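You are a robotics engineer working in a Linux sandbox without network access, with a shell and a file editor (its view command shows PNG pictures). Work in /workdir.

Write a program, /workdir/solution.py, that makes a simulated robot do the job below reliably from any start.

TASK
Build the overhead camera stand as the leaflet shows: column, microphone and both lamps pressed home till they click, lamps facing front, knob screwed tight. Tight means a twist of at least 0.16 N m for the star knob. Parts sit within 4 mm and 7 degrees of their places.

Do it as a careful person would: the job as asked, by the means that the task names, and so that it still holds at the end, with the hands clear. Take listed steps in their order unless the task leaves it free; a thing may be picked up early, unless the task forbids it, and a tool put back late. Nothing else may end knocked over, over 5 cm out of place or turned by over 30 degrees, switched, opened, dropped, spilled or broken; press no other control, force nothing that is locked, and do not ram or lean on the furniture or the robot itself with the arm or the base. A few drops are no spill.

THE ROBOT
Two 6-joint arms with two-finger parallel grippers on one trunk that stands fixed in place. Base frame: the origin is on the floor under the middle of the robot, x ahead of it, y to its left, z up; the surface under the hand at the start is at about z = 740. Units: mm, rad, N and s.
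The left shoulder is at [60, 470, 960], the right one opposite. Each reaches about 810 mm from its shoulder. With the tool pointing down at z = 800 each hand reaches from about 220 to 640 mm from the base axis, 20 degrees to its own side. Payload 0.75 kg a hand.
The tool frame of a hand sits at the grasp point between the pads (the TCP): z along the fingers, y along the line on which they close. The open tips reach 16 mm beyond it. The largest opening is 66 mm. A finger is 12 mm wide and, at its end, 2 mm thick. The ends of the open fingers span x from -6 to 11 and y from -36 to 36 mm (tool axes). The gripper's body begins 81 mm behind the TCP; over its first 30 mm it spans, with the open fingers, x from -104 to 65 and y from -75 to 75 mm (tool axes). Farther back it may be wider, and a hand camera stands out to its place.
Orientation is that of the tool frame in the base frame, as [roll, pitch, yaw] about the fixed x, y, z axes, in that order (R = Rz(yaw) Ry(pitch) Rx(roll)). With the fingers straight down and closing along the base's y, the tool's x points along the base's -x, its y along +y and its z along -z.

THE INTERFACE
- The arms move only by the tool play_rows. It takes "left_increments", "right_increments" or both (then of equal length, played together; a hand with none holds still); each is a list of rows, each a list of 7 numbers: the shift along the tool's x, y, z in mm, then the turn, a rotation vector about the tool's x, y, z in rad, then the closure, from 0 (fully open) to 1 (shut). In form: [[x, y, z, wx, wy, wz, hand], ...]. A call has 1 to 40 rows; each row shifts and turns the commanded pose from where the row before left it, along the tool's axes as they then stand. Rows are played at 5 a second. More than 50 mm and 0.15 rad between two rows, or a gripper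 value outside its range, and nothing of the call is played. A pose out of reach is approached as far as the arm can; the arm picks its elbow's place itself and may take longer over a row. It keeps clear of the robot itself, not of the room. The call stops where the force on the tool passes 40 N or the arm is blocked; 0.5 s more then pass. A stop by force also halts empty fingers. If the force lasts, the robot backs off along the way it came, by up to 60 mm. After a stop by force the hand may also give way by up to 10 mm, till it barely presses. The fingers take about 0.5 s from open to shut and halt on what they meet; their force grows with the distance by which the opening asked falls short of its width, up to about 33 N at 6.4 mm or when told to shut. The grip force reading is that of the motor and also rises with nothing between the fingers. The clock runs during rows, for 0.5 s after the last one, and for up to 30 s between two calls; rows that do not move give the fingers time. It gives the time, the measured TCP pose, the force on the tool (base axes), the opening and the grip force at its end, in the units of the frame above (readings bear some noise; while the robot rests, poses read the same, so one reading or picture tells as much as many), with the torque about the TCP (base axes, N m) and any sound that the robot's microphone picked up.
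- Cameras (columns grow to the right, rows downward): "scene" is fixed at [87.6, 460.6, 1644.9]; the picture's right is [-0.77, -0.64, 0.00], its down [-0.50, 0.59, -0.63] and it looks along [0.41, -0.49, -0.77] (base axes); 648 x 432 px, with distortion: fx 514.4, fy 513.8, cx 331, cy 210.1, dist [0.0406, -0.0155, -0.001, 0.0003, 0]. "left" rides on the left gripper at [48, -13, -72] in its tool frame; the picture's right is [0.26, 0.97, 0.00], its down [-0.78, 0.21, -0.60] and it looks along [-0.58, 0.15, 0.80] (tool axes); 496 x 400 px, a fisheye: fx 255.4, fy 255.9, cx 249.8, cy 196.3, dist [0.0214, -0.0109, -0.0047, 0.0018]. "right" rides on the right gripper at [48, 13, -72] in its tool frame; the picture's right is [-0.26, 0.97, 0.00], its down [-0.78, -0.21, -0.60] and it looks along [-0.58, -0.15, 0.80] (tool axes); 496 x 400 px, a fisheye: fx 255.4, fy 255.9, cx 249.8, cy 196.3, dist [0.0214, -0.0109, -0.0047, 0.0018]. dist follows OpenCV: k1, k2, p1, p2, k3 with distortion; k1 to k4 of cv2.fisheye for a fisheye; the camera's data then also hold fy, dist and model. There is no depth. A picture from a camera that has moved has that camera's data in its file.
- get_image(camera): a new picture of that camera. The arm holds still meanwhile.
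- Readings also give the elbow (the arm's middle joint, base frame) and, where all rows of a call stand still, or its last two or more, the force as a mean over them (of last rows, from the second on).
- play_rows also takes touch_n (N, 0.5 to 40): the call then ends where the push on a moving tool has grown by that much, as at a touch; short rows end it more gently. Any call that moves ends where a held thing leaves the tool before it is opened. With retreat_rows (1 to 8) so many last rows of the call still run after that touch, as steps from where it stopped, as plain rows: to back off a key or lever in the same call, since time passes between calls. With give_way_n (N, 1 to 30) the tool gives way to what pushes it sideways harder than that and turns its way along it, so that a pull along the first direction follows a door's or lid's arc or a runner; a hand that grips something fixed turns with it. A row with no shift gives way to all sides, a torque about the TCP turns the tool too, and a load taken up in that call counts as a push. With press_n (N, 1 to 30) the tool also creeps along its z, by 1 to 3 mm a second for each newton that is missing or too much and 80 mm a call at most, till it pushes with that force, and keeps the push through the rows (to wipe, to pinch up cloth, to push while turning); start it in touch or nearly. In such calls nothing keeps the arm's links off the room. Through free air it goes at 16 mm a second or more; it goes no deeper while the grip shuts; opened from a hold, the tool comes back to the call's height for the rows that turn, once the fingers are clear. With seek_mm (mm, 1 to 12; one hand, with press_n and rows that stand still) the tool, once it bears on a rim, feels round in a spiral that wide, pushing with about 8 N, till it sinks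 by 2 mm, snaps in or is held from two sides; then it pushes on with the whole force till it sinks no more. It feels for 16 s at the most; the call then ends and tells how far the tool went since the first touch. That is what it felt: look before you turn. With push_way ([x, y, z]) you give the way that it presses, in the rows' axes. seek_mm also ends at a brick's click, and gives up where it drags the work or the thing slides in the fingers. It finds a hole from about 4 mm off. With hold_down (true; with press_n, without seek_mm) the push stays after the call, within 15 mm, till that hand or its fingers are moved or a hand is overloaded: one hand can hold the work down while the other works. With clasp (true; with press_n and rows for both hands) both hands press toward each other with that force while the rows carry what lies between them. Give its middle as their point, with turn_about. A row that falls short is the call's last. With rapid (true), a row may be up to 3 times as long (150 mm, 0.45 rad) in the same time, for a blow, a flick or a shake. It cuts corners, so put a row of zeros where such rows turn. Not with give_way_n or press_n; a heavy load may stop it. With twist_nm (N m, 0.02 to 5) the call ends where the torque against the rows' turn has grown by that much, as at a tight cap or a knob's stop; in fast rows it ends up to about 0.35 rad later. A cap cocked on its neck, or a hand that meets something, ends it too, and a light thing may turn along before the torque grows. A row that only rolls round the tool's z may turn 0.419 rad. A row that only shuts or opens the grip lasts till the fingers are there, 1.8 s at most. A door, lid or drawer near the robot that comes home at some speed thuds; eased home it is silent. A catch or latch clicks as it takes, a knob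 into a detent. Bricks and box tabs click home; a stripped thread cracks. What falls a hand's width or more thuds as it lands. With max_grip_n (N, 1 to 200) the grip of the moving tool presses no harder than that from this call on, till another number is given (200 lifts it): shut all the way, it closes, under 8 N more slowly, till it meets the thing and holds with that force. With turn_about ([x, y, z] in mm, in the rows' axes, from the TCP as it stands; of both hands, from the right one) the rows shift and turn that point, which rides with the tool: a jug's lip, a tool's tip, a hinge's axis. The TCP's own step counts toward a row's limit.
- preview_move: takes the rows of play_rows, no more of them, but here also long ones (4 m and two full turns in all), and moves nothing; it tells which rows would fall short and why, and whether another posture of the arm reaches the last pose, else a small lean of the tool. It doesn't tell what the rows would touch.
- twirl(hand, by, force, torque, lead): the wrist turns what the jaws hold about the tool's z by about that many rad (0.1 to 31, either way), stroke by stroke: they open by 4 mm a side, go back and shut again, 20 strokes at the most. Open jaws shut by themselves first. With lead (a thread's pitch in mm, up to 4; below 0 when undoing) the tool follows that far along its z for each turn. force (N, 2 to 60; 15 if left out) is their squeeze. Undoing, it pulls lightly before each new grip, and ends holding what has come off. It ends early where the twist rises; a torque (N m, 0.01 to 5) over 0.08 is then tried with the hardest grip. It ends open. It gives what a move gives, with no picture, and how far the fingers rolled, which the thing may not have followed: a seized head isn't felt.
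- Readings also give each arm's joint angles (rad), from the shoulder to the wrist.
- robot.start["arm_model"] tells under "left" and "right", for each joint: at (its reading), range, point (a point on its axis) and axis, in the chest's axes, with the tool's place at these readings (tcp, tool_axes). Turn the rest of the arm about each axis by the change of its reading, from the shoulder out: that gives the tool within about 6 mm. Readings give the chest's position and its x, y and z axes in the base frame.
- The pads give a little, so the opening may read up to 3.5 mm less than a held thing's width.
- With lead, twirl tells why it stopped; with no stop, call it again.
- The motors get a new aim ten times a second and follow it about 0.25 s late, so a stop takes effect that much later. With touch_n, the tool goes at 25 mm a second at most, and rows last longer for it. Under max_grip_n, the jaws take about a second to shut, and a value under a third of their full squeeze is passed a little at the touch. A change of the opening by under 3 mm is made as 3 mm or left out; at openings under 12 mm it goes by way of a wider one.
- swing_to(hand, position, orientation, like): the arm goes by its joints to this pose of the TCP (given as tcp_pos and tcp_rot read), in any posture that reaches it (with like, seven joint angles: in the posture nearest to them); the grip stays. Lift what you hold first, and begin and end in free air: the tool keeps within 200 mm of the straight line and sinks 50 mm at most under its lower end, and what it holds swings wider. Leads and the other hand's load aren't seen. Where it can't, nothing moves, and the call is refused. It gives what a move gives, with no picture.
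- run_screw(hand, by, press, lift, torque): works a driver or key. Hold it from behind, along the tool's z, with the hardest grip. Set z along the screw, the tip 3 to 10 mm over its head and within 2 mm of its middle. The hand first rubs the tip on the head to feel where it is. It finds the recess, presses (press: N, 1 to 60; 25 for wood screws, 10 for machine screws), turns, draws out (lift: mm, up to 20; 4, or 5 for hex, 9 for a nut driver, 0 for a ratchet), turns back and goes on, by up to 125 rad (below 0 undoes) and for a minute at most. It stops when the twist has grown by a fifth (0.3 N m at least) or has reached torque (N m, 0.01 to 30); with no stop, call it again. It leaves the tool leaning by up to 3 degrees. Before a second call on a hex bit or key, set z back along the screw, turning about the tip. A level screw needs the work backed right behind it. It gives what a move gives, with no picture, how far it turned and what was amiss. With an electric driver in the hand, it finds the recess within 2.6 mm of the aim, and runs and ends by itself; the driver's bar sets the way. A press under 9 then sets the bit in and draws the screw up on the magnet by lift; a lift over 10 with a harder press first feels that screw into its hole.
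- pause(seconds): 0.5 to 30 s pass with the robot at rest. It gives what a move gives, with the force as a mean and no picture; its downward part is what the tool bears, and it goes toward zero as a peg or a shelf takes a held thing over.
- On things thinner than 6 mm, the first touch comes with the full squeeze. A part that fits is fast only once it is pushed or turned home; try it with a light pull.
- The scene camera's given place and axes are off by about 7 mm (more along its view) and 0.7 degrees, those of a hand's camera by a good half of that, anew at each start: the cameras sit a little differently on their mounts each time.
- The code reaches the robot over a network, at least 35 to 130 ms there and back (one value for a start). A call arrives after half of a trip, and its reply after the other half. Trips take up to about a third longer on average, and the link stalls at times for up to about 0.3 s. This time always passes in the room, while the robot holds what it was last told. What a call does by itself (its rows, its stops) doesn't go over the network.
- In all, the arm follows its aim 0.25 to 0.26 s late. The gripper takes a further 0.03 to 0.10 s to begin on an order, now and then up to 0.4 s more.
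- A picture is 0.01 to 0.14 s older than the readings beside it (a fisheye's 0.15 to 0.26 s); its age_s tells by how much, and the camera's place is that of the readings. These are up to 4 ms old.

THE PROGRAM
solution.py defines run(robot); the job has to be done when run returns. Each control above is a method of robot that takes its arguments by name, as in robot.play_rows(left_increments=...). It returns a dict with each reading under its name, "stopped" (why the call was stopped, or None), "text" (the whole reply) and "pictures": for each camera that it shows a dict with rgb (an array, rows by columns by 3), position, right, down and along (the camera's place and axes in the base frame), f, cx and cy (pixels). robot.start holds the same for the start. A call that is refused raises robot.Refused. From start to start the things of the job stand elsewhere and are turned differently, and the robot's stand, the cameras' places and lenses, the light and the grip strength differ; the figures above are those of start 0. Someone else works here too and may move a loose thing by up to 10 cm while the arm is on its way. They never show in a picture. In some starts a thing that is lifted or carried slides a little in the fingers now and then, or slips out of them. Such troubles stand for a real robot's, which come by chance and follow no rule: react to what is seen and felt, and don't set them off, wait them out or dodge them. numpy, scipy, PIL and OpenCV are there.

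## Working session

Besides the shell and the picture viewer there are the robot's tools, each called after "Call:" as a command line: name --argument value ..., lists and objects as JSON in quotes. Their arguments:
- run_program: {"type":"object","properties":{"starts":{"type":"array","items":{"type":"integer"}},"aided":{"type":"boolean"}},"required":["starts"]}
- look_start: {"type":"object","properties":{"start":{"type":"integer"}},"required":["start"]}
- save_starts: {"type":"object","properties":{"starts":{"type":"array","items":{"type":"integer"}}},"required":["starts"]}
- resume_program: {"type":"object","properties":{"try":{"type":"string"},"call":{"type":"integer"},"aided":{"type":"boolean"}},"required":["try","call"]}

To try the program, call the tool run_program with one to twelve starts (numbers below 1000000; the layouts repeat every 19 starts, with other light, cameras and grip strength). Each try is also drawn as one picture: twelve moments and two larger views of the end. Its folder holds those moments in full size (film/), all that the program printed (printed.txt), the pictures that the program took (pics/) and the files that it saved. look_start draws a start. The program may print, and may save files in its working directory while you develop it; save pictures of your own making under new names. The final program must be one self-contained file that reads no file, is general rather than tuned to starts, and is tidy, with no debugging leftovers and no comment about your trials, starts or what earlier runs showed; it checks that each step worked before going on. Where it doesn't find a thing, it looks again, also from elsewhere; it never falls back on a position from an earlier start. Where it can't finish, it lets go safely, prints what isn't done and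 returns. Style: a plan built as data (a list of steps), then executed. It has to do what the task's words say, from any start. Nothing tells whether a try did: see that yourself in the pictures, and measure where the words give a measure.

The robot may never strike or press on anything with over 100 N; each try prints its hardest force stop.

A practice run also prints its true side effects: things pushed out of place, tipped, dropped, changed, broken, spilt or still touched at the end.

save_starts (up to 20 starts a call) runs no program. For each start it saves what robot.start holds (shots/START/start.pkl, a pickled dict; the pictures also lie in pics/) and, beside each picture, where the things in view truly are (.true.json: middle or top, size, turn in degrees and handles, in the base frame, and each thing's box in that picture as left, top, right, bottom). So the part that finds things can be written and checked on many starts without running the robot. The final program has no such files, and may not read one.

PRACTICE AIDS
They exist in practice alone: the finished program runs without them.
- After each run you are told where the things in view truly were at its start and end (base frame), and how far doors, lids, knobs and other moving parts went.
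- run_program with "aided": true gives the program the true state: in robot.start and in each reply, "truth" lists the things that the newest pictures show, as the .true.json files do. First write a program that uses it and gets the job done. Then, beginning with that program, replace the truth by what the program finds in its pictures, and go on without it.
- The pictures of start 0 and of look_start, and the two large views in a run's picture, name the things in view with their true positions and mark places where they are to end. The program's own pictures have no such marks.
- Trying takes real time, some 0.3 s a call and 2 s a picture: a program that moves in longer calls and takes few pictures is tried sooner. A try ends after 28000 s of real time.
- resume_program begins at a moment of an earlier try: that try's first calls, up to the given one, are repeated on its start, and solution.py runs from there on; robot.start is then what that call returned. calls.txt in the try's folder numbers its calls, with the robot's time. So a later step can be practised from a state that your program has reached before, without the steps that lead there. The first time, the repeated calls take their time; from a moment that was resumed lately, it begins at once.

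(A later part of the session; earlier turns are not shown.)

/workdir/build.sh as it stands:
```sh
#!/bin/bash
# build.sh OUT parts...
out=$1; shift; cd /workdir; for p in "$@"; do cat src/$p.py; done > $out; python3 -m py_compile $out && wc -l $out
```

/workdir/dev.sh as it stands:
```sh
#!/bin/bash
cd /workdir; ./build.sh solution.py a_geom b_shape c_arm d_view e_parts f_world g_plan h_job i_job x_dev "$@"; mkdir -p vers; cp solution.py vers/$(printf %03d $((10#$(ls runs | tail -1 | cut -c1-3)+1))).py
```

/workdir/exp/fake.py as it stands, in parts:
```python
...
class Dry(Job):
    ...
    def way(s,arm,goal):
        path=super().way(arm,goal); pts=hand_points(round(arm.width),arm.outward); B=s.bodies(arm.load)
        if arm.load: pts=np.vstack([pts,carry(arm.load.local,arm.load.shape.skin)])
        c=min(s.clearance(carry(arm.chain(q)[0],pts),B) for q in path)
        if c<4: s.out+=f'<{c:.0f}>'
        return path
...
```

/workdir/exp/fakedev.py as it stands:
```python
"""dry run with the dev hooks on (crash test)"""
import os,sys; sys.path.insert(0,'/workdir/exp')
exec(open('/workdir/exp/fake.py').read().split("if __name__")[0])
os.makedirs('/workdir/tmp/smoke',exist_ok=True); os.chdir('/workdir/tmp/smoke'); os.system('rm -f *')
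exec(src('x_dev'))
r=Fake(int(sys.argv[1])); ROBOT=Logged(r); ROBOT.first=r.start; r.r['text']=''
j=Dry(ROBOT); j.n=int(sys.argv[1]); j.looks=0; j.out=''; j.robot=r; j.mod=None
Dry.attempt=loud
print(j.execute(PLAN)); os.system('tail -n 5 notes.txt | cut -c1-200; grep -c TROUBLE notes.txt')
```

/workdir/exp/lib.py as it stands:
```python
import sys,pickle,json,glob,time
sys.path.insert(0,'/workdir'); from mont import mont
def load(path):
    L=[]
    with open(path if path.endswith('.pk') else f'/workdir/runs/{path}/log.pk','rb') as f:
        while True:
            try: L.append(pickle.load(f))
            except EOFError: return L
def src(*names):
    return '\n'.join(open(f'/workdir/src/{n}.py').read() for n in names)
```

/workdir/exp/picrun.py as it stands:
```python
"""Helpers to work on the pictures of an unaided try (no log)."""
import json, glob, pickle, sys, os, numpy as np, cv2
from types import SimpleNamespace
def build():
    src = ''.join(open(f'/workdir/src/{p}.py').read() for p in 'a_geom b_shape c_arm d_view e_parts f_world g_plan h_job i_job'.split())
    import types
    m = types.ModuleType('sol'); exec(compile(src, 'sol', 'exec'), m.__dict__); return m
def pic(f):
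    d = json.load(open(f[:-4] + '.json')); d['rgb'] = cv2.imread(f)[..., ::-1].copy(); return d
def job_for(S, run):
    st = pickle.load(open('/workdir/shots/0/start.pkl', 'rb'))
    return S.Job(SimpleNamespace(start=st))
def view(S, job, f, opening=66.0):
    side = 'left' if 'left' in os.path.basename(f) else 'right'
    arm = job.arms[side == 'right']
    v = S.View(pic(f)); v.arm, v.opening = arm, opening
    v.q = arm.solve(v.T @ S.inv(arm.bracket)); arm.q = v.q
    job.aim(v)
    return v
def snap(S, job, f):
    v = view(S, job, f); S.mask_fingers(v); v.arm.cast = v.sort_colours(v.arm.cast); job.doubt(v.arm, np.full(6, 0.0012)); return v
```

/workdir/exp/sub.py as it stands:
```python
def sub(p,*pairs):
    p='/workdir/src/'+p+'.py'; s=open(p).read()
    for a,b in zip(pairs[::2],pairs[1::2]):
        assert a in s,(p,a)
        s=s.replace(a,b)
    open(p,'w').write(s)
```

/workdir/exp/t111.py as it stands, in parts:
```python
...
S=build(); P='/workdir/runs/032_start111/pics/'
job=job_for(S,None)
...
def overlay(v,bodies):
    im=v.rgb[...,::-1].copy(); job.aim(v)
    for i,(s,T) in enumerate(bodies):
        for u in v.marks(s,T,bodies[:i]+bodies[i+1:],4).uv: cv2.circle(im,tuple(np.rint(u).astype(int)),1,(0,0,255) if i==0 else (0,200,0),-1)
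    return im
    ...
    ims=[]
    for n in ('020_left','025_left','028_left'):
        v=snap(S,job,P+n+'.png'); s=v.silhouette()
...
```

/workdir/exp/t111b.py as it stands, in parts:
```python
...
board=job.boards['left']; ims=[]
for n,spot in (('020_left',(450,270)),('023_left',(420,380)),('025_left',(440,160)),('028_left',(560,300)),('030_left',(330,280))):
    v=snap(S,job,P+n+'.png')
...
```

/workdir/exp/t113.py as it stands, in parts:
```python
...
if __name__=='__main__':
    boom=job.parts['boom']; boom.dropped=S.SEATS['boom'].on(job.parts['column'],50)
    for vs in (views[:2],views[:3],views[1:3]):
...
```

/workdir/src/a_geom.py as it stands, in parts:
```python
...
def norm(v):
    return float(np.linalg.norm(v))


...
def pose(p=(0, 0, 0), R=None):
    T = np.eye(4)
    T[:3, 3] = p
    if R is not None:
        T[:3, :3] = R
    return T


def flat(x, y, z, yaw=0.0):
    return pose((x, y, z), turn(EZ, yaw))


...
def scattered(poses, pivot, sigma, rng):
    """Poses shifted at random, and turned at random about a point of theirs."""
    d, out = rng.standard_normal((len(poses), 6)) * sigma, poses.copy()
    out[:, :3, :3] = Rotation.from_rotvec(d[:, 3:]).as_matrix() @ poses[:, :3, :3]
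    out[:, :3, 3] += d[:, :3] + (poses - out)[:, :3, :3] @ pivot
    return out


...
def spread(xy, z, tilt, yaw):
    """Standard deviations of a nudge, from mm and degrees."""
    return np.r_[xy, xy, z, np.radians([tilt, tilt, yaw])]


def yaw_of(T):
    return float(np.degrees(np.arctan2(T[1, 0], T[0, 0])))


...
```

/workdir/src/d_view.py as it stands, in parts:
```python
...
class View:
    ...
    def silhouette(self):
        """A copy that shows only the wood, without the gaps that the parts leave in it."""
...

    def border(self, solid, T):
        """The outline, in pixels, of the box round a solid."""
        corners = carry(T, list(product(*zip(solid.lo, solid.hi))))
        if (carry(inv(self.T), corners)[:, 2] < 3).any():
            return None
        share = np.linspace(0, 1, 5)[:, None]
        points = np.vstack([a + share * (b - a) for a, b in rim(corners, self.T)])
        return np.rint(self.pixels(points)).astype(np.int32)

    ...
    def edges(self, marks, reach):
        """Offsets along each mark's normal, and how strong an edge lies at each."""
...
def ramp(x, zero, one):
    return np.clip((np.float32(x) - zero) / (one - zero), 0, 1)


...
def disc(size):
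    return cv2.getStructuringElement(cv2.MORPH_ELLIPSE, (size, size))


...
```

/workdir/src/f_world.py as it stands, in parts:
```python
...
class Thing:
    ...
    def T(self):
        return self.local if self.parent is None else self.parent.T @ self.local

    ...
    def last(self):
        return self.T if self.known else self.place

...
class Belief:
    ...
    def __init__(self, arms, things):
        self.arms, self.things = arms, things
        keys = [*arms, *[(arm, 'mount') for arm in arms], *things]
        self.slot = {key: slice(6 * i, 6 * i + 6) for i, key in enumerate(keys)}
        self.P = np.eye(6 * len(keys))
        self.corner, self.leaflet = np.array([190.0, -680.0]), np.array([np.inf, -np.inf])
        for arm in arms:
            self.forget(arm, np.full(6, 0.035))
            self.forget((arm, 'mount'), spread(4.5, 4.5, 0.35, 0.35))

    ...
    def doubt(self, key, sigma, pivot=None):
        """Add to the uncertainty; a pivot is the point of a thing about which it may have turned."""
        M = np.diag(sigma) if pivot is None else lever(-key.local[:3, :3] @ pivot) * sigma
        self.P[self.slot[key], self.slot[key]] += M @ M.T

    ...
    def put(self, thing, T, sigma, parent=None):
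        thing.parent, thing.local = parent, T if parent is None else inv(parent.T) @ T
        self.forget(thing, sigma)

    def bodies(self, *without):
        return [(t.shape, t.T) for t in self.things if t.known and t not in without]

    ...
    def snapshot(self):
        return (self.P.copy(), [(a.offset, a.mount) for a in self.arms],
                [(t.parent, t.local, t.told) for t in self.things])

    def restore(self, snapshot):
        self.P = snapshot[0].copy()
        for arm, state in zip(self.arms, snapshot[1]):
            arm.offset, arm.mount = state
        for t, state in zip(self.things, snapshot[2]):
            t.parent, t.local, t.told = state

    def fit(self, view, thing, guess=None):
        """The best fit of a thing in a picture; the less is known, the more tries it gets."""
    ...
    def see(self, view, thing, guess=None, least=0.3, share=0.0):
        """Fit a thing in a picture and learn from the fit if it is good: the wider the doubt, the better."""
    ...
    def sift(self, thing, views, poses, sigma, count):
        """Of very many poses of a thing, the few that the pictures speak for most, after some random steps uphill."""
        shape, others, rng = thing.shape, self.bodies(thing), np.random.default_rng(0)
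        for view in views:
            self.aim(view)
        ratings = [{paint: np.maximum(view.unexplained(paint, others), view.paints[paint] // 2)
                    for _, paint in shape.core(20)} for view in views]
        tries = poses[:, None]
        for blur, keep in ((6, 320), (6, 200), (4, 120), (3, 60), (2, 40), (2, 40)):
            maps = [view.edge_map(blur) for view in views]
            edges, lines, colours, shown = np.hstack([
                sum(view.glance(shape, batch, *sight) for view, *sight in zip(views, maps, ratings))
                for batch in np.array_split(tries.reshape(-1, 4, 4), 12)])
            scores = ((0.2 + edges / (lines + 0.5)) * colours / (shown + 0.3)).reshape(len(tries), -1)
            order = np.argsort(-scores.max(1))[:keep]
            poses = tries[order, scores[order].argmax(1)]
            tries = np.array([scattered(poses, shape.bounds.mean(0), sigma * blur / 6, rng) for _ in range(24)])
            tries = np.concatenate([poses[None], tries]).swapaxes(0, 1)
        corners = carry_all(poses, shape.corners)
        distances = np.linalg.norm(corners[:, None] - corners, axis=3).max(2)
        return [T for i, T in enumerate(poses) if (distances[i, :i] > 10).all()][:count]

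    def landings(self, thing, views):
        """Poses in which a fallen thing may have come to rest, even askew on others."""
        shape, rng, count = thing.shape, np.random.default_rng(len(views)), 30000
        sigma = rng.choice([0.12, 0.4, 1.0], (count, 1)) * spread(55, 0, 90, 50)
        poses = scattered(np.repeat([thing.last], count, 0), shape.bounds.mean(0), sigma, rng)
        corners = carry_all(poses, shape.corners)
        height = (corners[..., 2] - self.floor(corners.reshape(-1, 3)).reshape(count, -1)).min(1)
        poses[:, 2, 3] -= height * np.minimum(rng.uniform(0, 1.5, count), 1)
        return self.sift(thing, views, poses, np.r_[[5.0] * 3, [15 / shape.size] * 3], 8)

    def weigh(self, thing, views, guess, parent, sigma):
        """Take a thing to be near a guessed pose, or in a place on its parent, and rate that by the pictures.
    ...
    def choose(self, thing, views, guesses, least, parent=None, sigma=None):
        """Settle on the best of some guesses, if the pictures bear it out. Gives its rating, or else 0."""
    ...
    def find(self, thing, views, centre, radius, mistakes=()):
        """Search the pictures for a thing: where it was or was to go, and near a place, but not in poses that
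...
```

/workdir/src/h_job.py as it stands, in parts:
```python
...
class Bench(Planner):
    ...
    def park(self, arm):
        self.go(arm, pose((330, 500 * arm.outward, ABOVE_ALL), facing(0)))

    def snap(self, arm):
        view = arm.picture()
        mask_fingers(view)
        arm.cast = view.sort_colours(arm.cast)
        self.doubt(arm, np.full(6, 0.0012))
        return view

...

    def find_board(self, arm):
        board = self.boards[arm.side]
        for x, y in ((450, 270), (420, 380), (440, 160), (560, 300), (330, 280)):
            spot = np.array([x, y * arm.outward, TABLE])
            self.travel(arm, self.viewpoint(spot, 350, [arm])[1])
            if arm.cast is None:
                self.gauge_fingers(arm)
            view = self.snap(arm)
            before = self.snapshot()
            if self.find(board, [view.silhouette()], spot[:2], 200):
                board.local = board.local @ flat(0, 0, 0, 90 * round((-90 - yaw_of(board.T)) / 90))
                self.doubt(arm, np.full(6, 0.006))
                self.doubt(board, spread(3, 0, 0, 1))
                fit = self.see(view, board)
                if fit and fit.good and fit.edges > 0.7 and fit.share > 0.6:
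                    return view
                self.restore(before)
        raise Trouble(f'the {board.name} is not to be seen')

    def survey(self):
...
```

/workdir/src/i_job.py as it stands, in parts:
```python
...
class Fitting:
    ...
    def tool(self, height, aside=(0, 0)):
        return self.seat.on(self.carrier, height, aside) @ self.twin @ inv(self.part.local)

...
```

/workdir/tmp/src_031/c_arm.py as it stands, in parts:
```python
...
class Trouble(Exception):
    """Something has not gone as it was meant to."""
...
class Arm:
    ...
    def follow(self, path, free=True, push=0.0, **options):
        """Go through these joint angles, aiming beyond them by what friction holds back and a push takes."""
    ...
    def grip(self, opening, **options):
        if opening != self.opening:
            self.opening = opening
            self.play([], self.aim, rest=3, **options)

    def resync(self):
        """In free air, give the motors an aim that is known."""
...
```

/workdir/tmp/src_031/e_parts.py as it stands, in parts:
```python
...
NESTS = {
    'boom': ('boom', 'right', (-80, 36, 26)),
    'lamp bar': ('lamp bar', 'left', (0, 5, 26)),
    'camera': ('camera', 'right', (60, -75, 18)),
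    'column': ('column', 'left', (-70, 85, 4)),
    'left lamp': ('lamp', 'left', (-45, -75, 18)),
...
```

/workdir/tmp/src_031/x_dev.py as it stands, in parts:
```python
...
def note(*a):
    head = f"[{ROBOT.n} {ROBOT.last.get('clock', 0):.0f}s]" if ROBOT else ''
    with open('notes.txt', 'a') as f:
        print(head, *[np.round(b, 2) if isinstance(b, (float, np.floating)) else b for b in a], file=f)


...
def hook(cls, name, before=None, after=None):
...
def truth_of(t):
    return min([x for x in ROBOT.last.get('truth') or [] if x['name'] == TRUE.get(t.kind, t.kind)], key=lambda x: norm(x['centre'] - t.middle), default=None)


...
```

View /workdir/tmp/a.png

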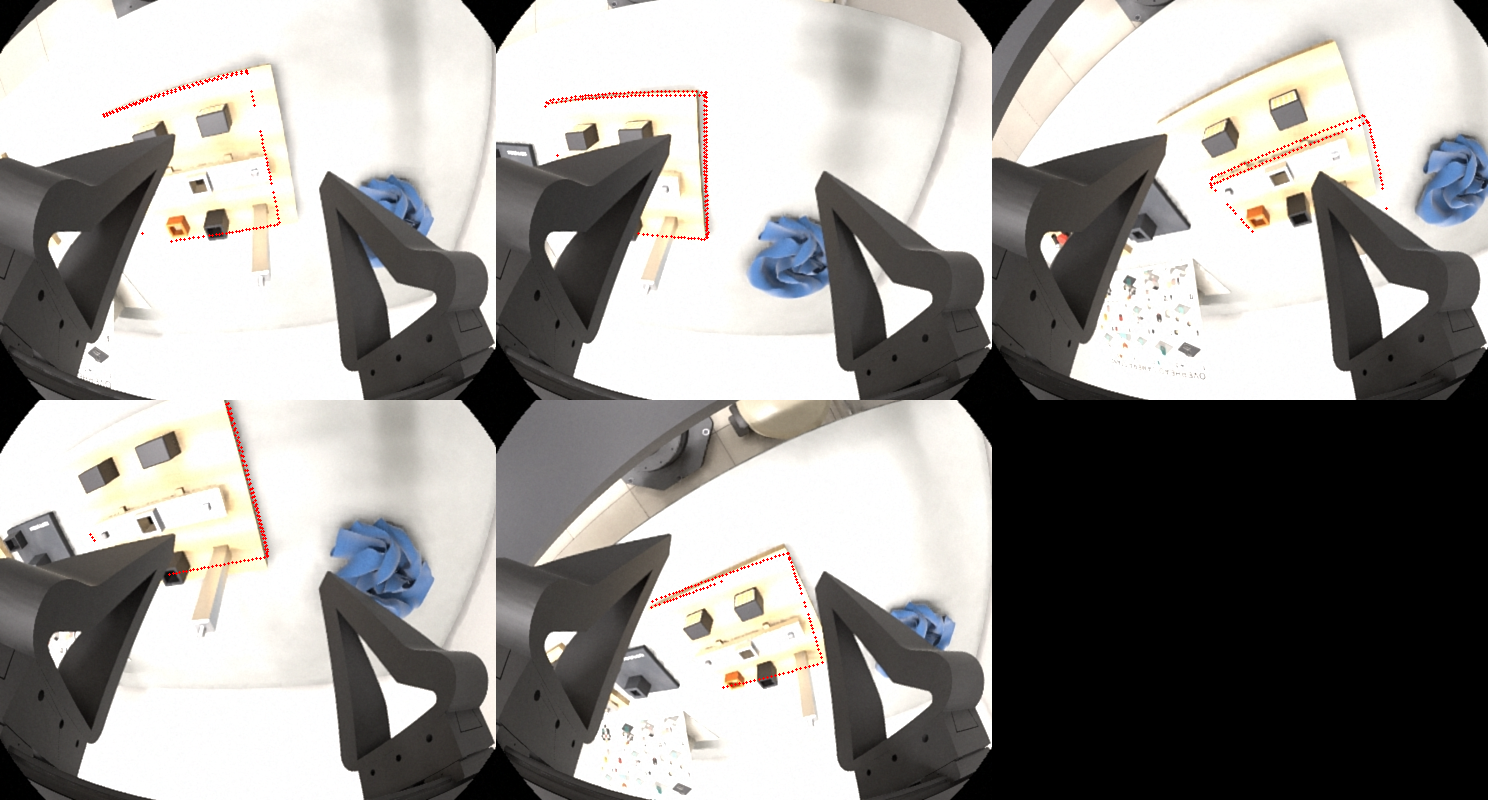

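```bash
cd /workdir; cat > exp/t111c.py <<'EOF'
from t111 import *
board=job.boards['left']
for mask in (0,1):
    b0=job.snapshot(); views=[]
    for n in ('023_left','020_left','025_left','028_left','030_left'):
        v=snap(S,job,P+n+'.png')
        if mask: v.free[cv2.erode(np.uint8(v.smooth.min(2)>250),S.disc(7))>0]=0
        if not views: job.weigh(board,[v],S.flat(486,168,740,-91),None,None)
        f=job.see(v,board,least=.45,share=.55); print(n,f and 'e%.2f a%.2f sh%.2f good %s'%(f.edges,f.agree,f.share,f.good))
        views.append(v)
    print(board.T[:3,3],job.arms[0].offset*1000)
    for name,(_,side,nest) in S.NESTS.items():
        if side=='left':
            p=job.parts[name]; r=job.choose(p,views,[board.T@S.pose(nest)],0.4,board,S.spread(1.5,.7,.7,2))
            if not r: job.put(p,board.T@S.pose(nest),S.spread(1.5,.7,.7,2),board)
            print(mask,name,'%.2f'%r,['%.2f*%.2f'%(f.edges,f.agree) for v in views for f in [job.fit(v,p)] if f])
    if mask: cv2.imwrite('/workdir/tmp/a.png',np.hstack([overlay(v,job.bodies()) for v in views[1:4]]))
    job.restore(b0)
EOF
cd exp; python3 t111c.py
```

```text
023_left e0.81 a0.19 sh0.78 good False
020_left e0.64 a0.18 sh0.88 good False
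025_left e0.67 a0.32 sh0.88 good False
028_left e0.70 a0.25 sh0.74 good False
030_left e0.56 a0.25 sh0.85 good False
[485.7 165.7 740. ] [  3.6   1.4   2.5 -35.5  12.4  -2.3]
0 lamp bar 0.42 ['0.48*0.91', '0.51*0.89', '0.53*0.84', '0.47*0.89', '0.47*0.84']
0 column 0.42 ['0.75*0.58', '0.65*0.51', '0.80*0.59', '0.59*0.55']
0 left lamp 0.68 ['0.61*0.87', '0.75*0.78', '0.91*0.95', '0.94*0.87', '0.71*0.89']
0 right lamp 0.63 ['0.71*0.89', '0.53*0.84', '0.79*0.89', '0.86*0.90', '0.72*0.87']
0 short spacer 0.00 ['0.47*0.60', '0.52*0.74', '0.54*0.67']
0 long spacer 0.48 ['0.52*0.93', '0.56*0.98', '0.73*0.99', '0.49*0.96']
023_left e0.89 a0.26 sh0.71 good True
020_left e0.71 a0.23 sh0.76 good True
025_left e0.75 a0.37 sh0.76 good True
028_left e0.81 a0.32 sh0.62 good True
030_left e0.63 a0.32 sh0.66 good False
[483.6 167.5 740. ] [  3.   -5.6   7.5 -34.4  16.9  -5.2]
1 lamp bar 0.42 ['0.55*0.83', '0.58*0.77', '0.48*0.83', '0.49*0.81']
1 column 0.41 ['0.74*0.59', '0.64*0.54', '0.79*0.59', '0.67*0.56']
1 left lamp 0.67 ['0.61*0.85', '0.73*0.78', '0.90*0.94', '0.90*0.87', '0.70*0.88']
1 right lamp 0.61 ['0.67*0.88', '0.53*0.81', '0.75*0.88', '0.89*0.91', '0.69*0.86']
1 short spacer 0.00 ['0.47*0.59', '0.50*0.73', '0.53*0.65']
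1 long spacer 0.49 ['0.55*0.94', '0.54*0.96', '0.50*0.96', '0.54*0.92']
```

```bash
cd /workdir/exp; cat > /tmp/e.py <<'EOF'
from sub import sub
sub('d_view',
'''    def border(self, solid, T):
''',
'''    def unburnt(self):
        """A copy without the areas that are burnt out to white. What is all but white, yet warm, counts as wood."""
        view, red, blue = copy(self), self.smooth[..., 0], self.smooth[..., 2]
        view.free = self.free * (cv2.erode(np.uint8(blue > 250), disc(7)) == 0)
        wood = np.uint8(255 * ramp(red, 250, 253) * ramp(red - blue, 4, 12))
        view.paints = dict(self.paints, wood=np.maximum(self.paints['wood'], wood))
        return view

    def border(self, solid, T):
''')
sub('h_job',
'''    def find_board(self, arm):
        board = self.boards[arm.side]
''',
'''    def find_board(self, arm):
        """Find an arm's board by its wood or, in a picture that is too bright for that, by its edges."""
        board = self.boards[arm.side]
''',
'''            before = self.snapshot()
            if self.find(board, [view.silhouette()], spot[:2], 200):
                board.local = board.local @ flat(0, 0, 0, 90 * round((-90 - yaw_of(board.T)) / 90))
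                self.doubt(arm, np.full(6, 0.006))
                self.doubt(board, spread(3, 0, 0, 1))
                fit = self.see(view, board)
                if fit and fit.good and fit.edges > 0.7 and fit.share > 0.6:
                    return view
                self.restore(before)
        raise Trouble(f'the {board.name} is not to be seen')
''',
'''            before, rest = self.snapshot(), view.unburnt()
            if self.find(board, [view.silhouette()], spot[:2], 200) and self.board_fit(board, view) > 0.7:
                return view
            self.restore(before)
            if rest.free.mean() < 0.85 * view.free.mean():
                poses = scattered(np.repeat([flat(*spot, -90)], 30000, 0), np.zeros(3), spread(90, 0, 0, 6), self.rng)
                guesses = self.sift(board, [rest], poses, spread(5, 0, 0, 1.5), 10)
                if self.choose(board, [rest], guesses, 0.3) and self.board_fit(board, rest) > 0.82:
                    return view
                self.restore(before)
        raise Trouble(f'the {board.name} is not to be seen')

    def board_fit(self, board, view):
        """Take a board that has been found to face the robot, and tell how well its edges fit."""
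        board.local = board.local @ flat(0, 0, 0, 90 * round((-90 - yaw_of(board.T)) / 90))
        self.doubt(view.arm, np.full(6, 0.006))
        self.doubt(board, spread(3, 0, 0, 1))
        fit = self.see(view, board)
        return fit.edges if fit and fit.good and fit.share > 0.6 else 0.0
''')
sub('f_world',
'''        self.arms, self.things = arms, things
''',
'''        self.arms, self.things, self.rng = arms, things, np.random.default_rng(0)
''',
'''        shape, others, rng = thing.shape, self.bodies(thing), np.random.default_rng(0)
''',
'''        shape, others = thing.shape, self.bodies(thing)
''',
'''sigma * blur / 6, rng) for''', '''sigma * blur / 6, self.rng) for''',
'''        shape, rng, count = thing.shape, np.random.default_rng(len(views)), 30000
''',
'''        shape, rng, count = thing.shape, self.rng, 30000
''')
EOF
PYTHONPATH=$PYTHONPATH:. python3 /tmp/e.py; cat > t111d.py <<'EOF'
from t111 import *
board=job.boards['left']; arm=job.arms[0]; arm.cast=np.zeros(3); b=job.snapshot()
job.travel=lambda *a:None; job.viewpoint=lambda *a:(None,None)
N=('020_left','023_left','025_left','028_left','030_left')
old=job.board_fit
def bf(b,v):
    r=old(b,v); print('    board_fit %.2f'%r,board.T[:2,3],'%.0f'%S.yaw_of(board.T)); return 0
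job.board_fit=bf
oc=job.choose
def ch(*a):
    r=oc(*a); print('    choose %.2f'%r); return r
job.choose=ch
for rep in range(2):
    it=iter(N)
    def sn(arm):
        n=next(it); print(n); return snap(S,job,P+n+'.png')
    job.snap=sn
    try: job.find_board(arm)
    except S.Trouble as e: print(e)
EOF
python3 t111d.py; sed -i 's/boom.dropped=/boom.fallen=True; boom.place=/' t113.py; python3 t113.py | head -12
```

```text
020_left
    choose 0.00
    choose 0.37
    board_fit 0.76 [503.6 167.6] -92
023_left
    choose 0.00
    choose 0.43
    board_fit 0.89 [486.4 166.9] -91
025_left
    choose 0.00
    choose 0.48
    board_fit 0.00 [472.1 168.5] -91
028_left
    choose 0.00
    choose 0.42
    board_fit 0.82 [487.9 166. ] -92
030_left
    choose 0.00
    choose 0.37
    board_fit 0.71 [488.4 172.1] -89
the left board is not to be seen
020_left
    choose 0.00
    choose 0.37
    board_fit 0.74 [508.7 163.8] -92
023_left
    choose 0.00
    choose 0.43
    board_fit 0.89 [487.3 167.2] -91
025_left
    choose 0.00
    choose 0.47
    board_fit 0.76 [490.7 160.6] -91
028_left
    choose 0.00
    choose 0.42
    board_fit 0.82 [487.5 165.7] -92
030_left
    choose 0.00
    choose 0.37
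    board_fit 0.71 [482.6 161.4] -91
the left board is not to be seen
[np.float64(0.49), np.float64(0.6), np.float64(0.39), np.float64(0.38)]
4.3s
   [250.9  34.5 776.5] t81 y-169 -> 0.32 228 [250.3  35.7 773.4] t87 y-131
   [332.2  41.  900. ] t45 y-93 -> 0.67 920 [329.3  40.6 898.5] t46 y-91
   [333.8  40.2 893.6] t48 y-104 -> 0.67 920 [328.7  40.1 898.4] t46 y-91
   [337.7  36.  895.3] t41 y-94 -> 0.67 919 [328.7  40.  898.3] t46 y-91
   [334.1  41.5 902.3] t40 y-94 -> 0.67 919 [329.2  40.4 898.4] t46 y-91
   [337.6  36.7 897.5] t37 y-96 -> 0.67 919 [328.6  39.9 898.3] t46 y-91
   [335.2  39.6 895. ] t43 y-102 -> 0.67 919 [328.7  40.  898.3] t46 y-91
   [334.2  37.5 896.6] t38 y-90 -> 0.67 920 [329.   40.3 898.4] t46 y-91
5.9s
   [331.6  39.1 891.8] t51 y-102 -> 0.33 1444 [328.5  46.5 899.9] t51 y-107
```

```bash
cd /workdir; cat > exp/mkdrops.py <<'EOF'
"""mkdrops.py SEED PER START... : writes src/y_drops.py (dev only): drops injected by opening the fingers."""
import sys, pickle, random, json, glob
seed, per, starts = int(sys.argv[1]), int(sys.argv[2]), sys.argv[3:]
random.seed(seed)
parts = ['battery','column','short spacer','lamp bar','left lamp','right lamp','long spacer','boom','knob','counterweight','microphone','camera']
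pool = []
table = {}
for s in starts:
    pos = pickle.load(open(f'/workdir/shots/{s}/start.pkl','rb'))['left_tcp_pos']
    mine = {}
    while len(mine) < per:
        if not [c for c in pool if c[0] not in mine]:
            more = [(p, m) for p in parts for m in ('lift','over','mid')]; random.shuffle(more); pool += more
        c = next(c for c in pool if c[0] not in mine); pool.remove(c); mine[c[0]] = c[1]
    table[tuple(round(float(x)) for x in pos)] = mine
    print(s, mine)
open('/workdir/src/y_drops.py','w').write(f'''

DROPS = {table!r}
DROP_RNG = np.random.default_rng({seed})


def my_drops():
    return next((v for k, v in DROPS.items() if norm(np.array(k) - ROBOT.first['left_tcp_pos']) < 1.5), {{}})


def drop(arm, mode):
    part, arm.load = arm.load, None
    note('DROP', mode, part.name, six(part.T))
    arm.grip(arm.width + 7)
    arm.grip(0.0)
    arm.load = part
    if arm.empty:
        raise Trouble(f'the {{part.name}} slipped out ({{mode}})')


def before_fitting(f, threaded):
    mode, arm = my_drops().pop(f.part.name, None), f.arm
    if mode in ('over', 'mid'):
        DROP_RNG.random(int(ROBOT.first['left_tcp_pos'][0] * 10) % 17)
        for other in f.bench.busy:
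            if other is not arm:
                f.bench.park(other)
        f.bench.busy = [arm]
        arm.resync()
        path = f.bench.way(arm, f.tool(f.seat.over + 12, DROP_RNG.normal(0, 4, 2)))
        arm.follow(path if mode == 'over' else path[:int(len(path) * DROP_RNG.uniform(0.25, 0.85)) + 1], rest=3)
    if mode:
        drop(arm, mode)


def too_long(job, *a, **k):
    if ROBOT.last.get('clock', 0) > 2300:
        raise Trouble('dev time limit')


hook(Fitting, 'run', before=before_fitting)
hook(Bench, 'find', before=too_long)
hook(Bench, 'verify', after=lambda j, r, p: note('  verify', r, six(p.T) if p.known else '', p.middle, 'TRUE', *[(t['centre'], t['tilt'], t['yaw']) for t in [truth_of(p)] if t]))
''')
EOF
ls shots | tr '\n' ' ' | cut -c1-200; python3 exp/mkdrops.py 1 4 0 1 2 3 4 5 6 7 8 9; ./dev.sh y_drops; (cd exp; timeout 500 python3 fakedev.py 5 2>&1 | tail -5; timeout 300 python3 fake.py 0 3 2>&1 | tail -5)
```

```text
0 1 10 1000 1001 1002 1003 1004 1005 1006 1007 1008 1009 1010 1011 1012 1013 1014 1015 1016 1017 1018 1019 1020 1021 1022 1023 1024 1025 1026 1027 1028 1029 1030 1031 1032 1033 1034 1035 1036 1037 103
0 {'camera': 'over', 'boom': 'over', 'battery': 'mid', 'microphone': 'lift'}
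1 {'long spacer': 'over', 'counterweight': 'lift', 'boom': 'mid', 'right lamp': 'mid'}
2 {'camera': 'lift', 'lamp bar': 'over', 'long spacer': 'lift', 'column': 'mid'}
3 {'lamp bar': 'mid', 'battery': 'over', 'microphone': 'mid', 'camera': 'mid'}
4 {'lamp bar': 'lift', 'counterweight': 'mid', 'boom': 'lift', 'left lamp': 'over'}
5 {'knob': 'mid', 'battery': 'lift', 'counterweight': 'over', 'column': 'lift'}
6 {'short spacer': 'lift', 'knob': 'over', 'left lamp': 'lift', 'long spacer': 'mid'}
7 {'right lamp': 'lift', 'left lamp': 'mid', 'knob': 'lift', 'microphone': 'over'}
8 {'short spacer': 'over', 'right lamp': 'over', 'column': 'over', 'battery': 'over'}
9 {'short spacer': 'mid', 'boom': 'mid', 'right lamp': 'lift', 'long spacer': 'lift'}
2696 solution.py
[318 0s]    < play_rows 
[319 0s]    < play_rows 
[320 0s]    < play_rows 
0
[]
0 95s r2870 c334 l113  [531. -23.] ba:L4(40,40) ba:R3(24,24) ba:R3(8,8)->[347.6 -36.8] c0.0 y-87 ba:R0(0,0) co:L1(16,16) shsp:L3(16,16)f30 laba:L2(16,16)w36f18 lela:L0(0,0) rila:L3(16,16)DETOUR rila:R2(32,32) losp:L1(16,16) bo:R1(0,0)w36 kn:R0(0,0) co:R1(8,8) mi:R0(0,0)w22 ca:R1(0,0)f6
3 27s r2671 c316 l105  [503.  17.] ba:L3(32,32) ba:L3(16,16)->[343.9  29.2] c0.1 y-90 ba:R0(0,0) co:L0(0,0) shsp:L2(8,8)f30 laba:L1(0,0)w31f12 lela:L0(0,0) rila:L2(16,16) losp:L0(8,8) bo:R1(16,16)w31 kn:R1(16,16) co:R2(24,24) mi:R1(8,8)w22 ca:R1(0,0)f6
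```

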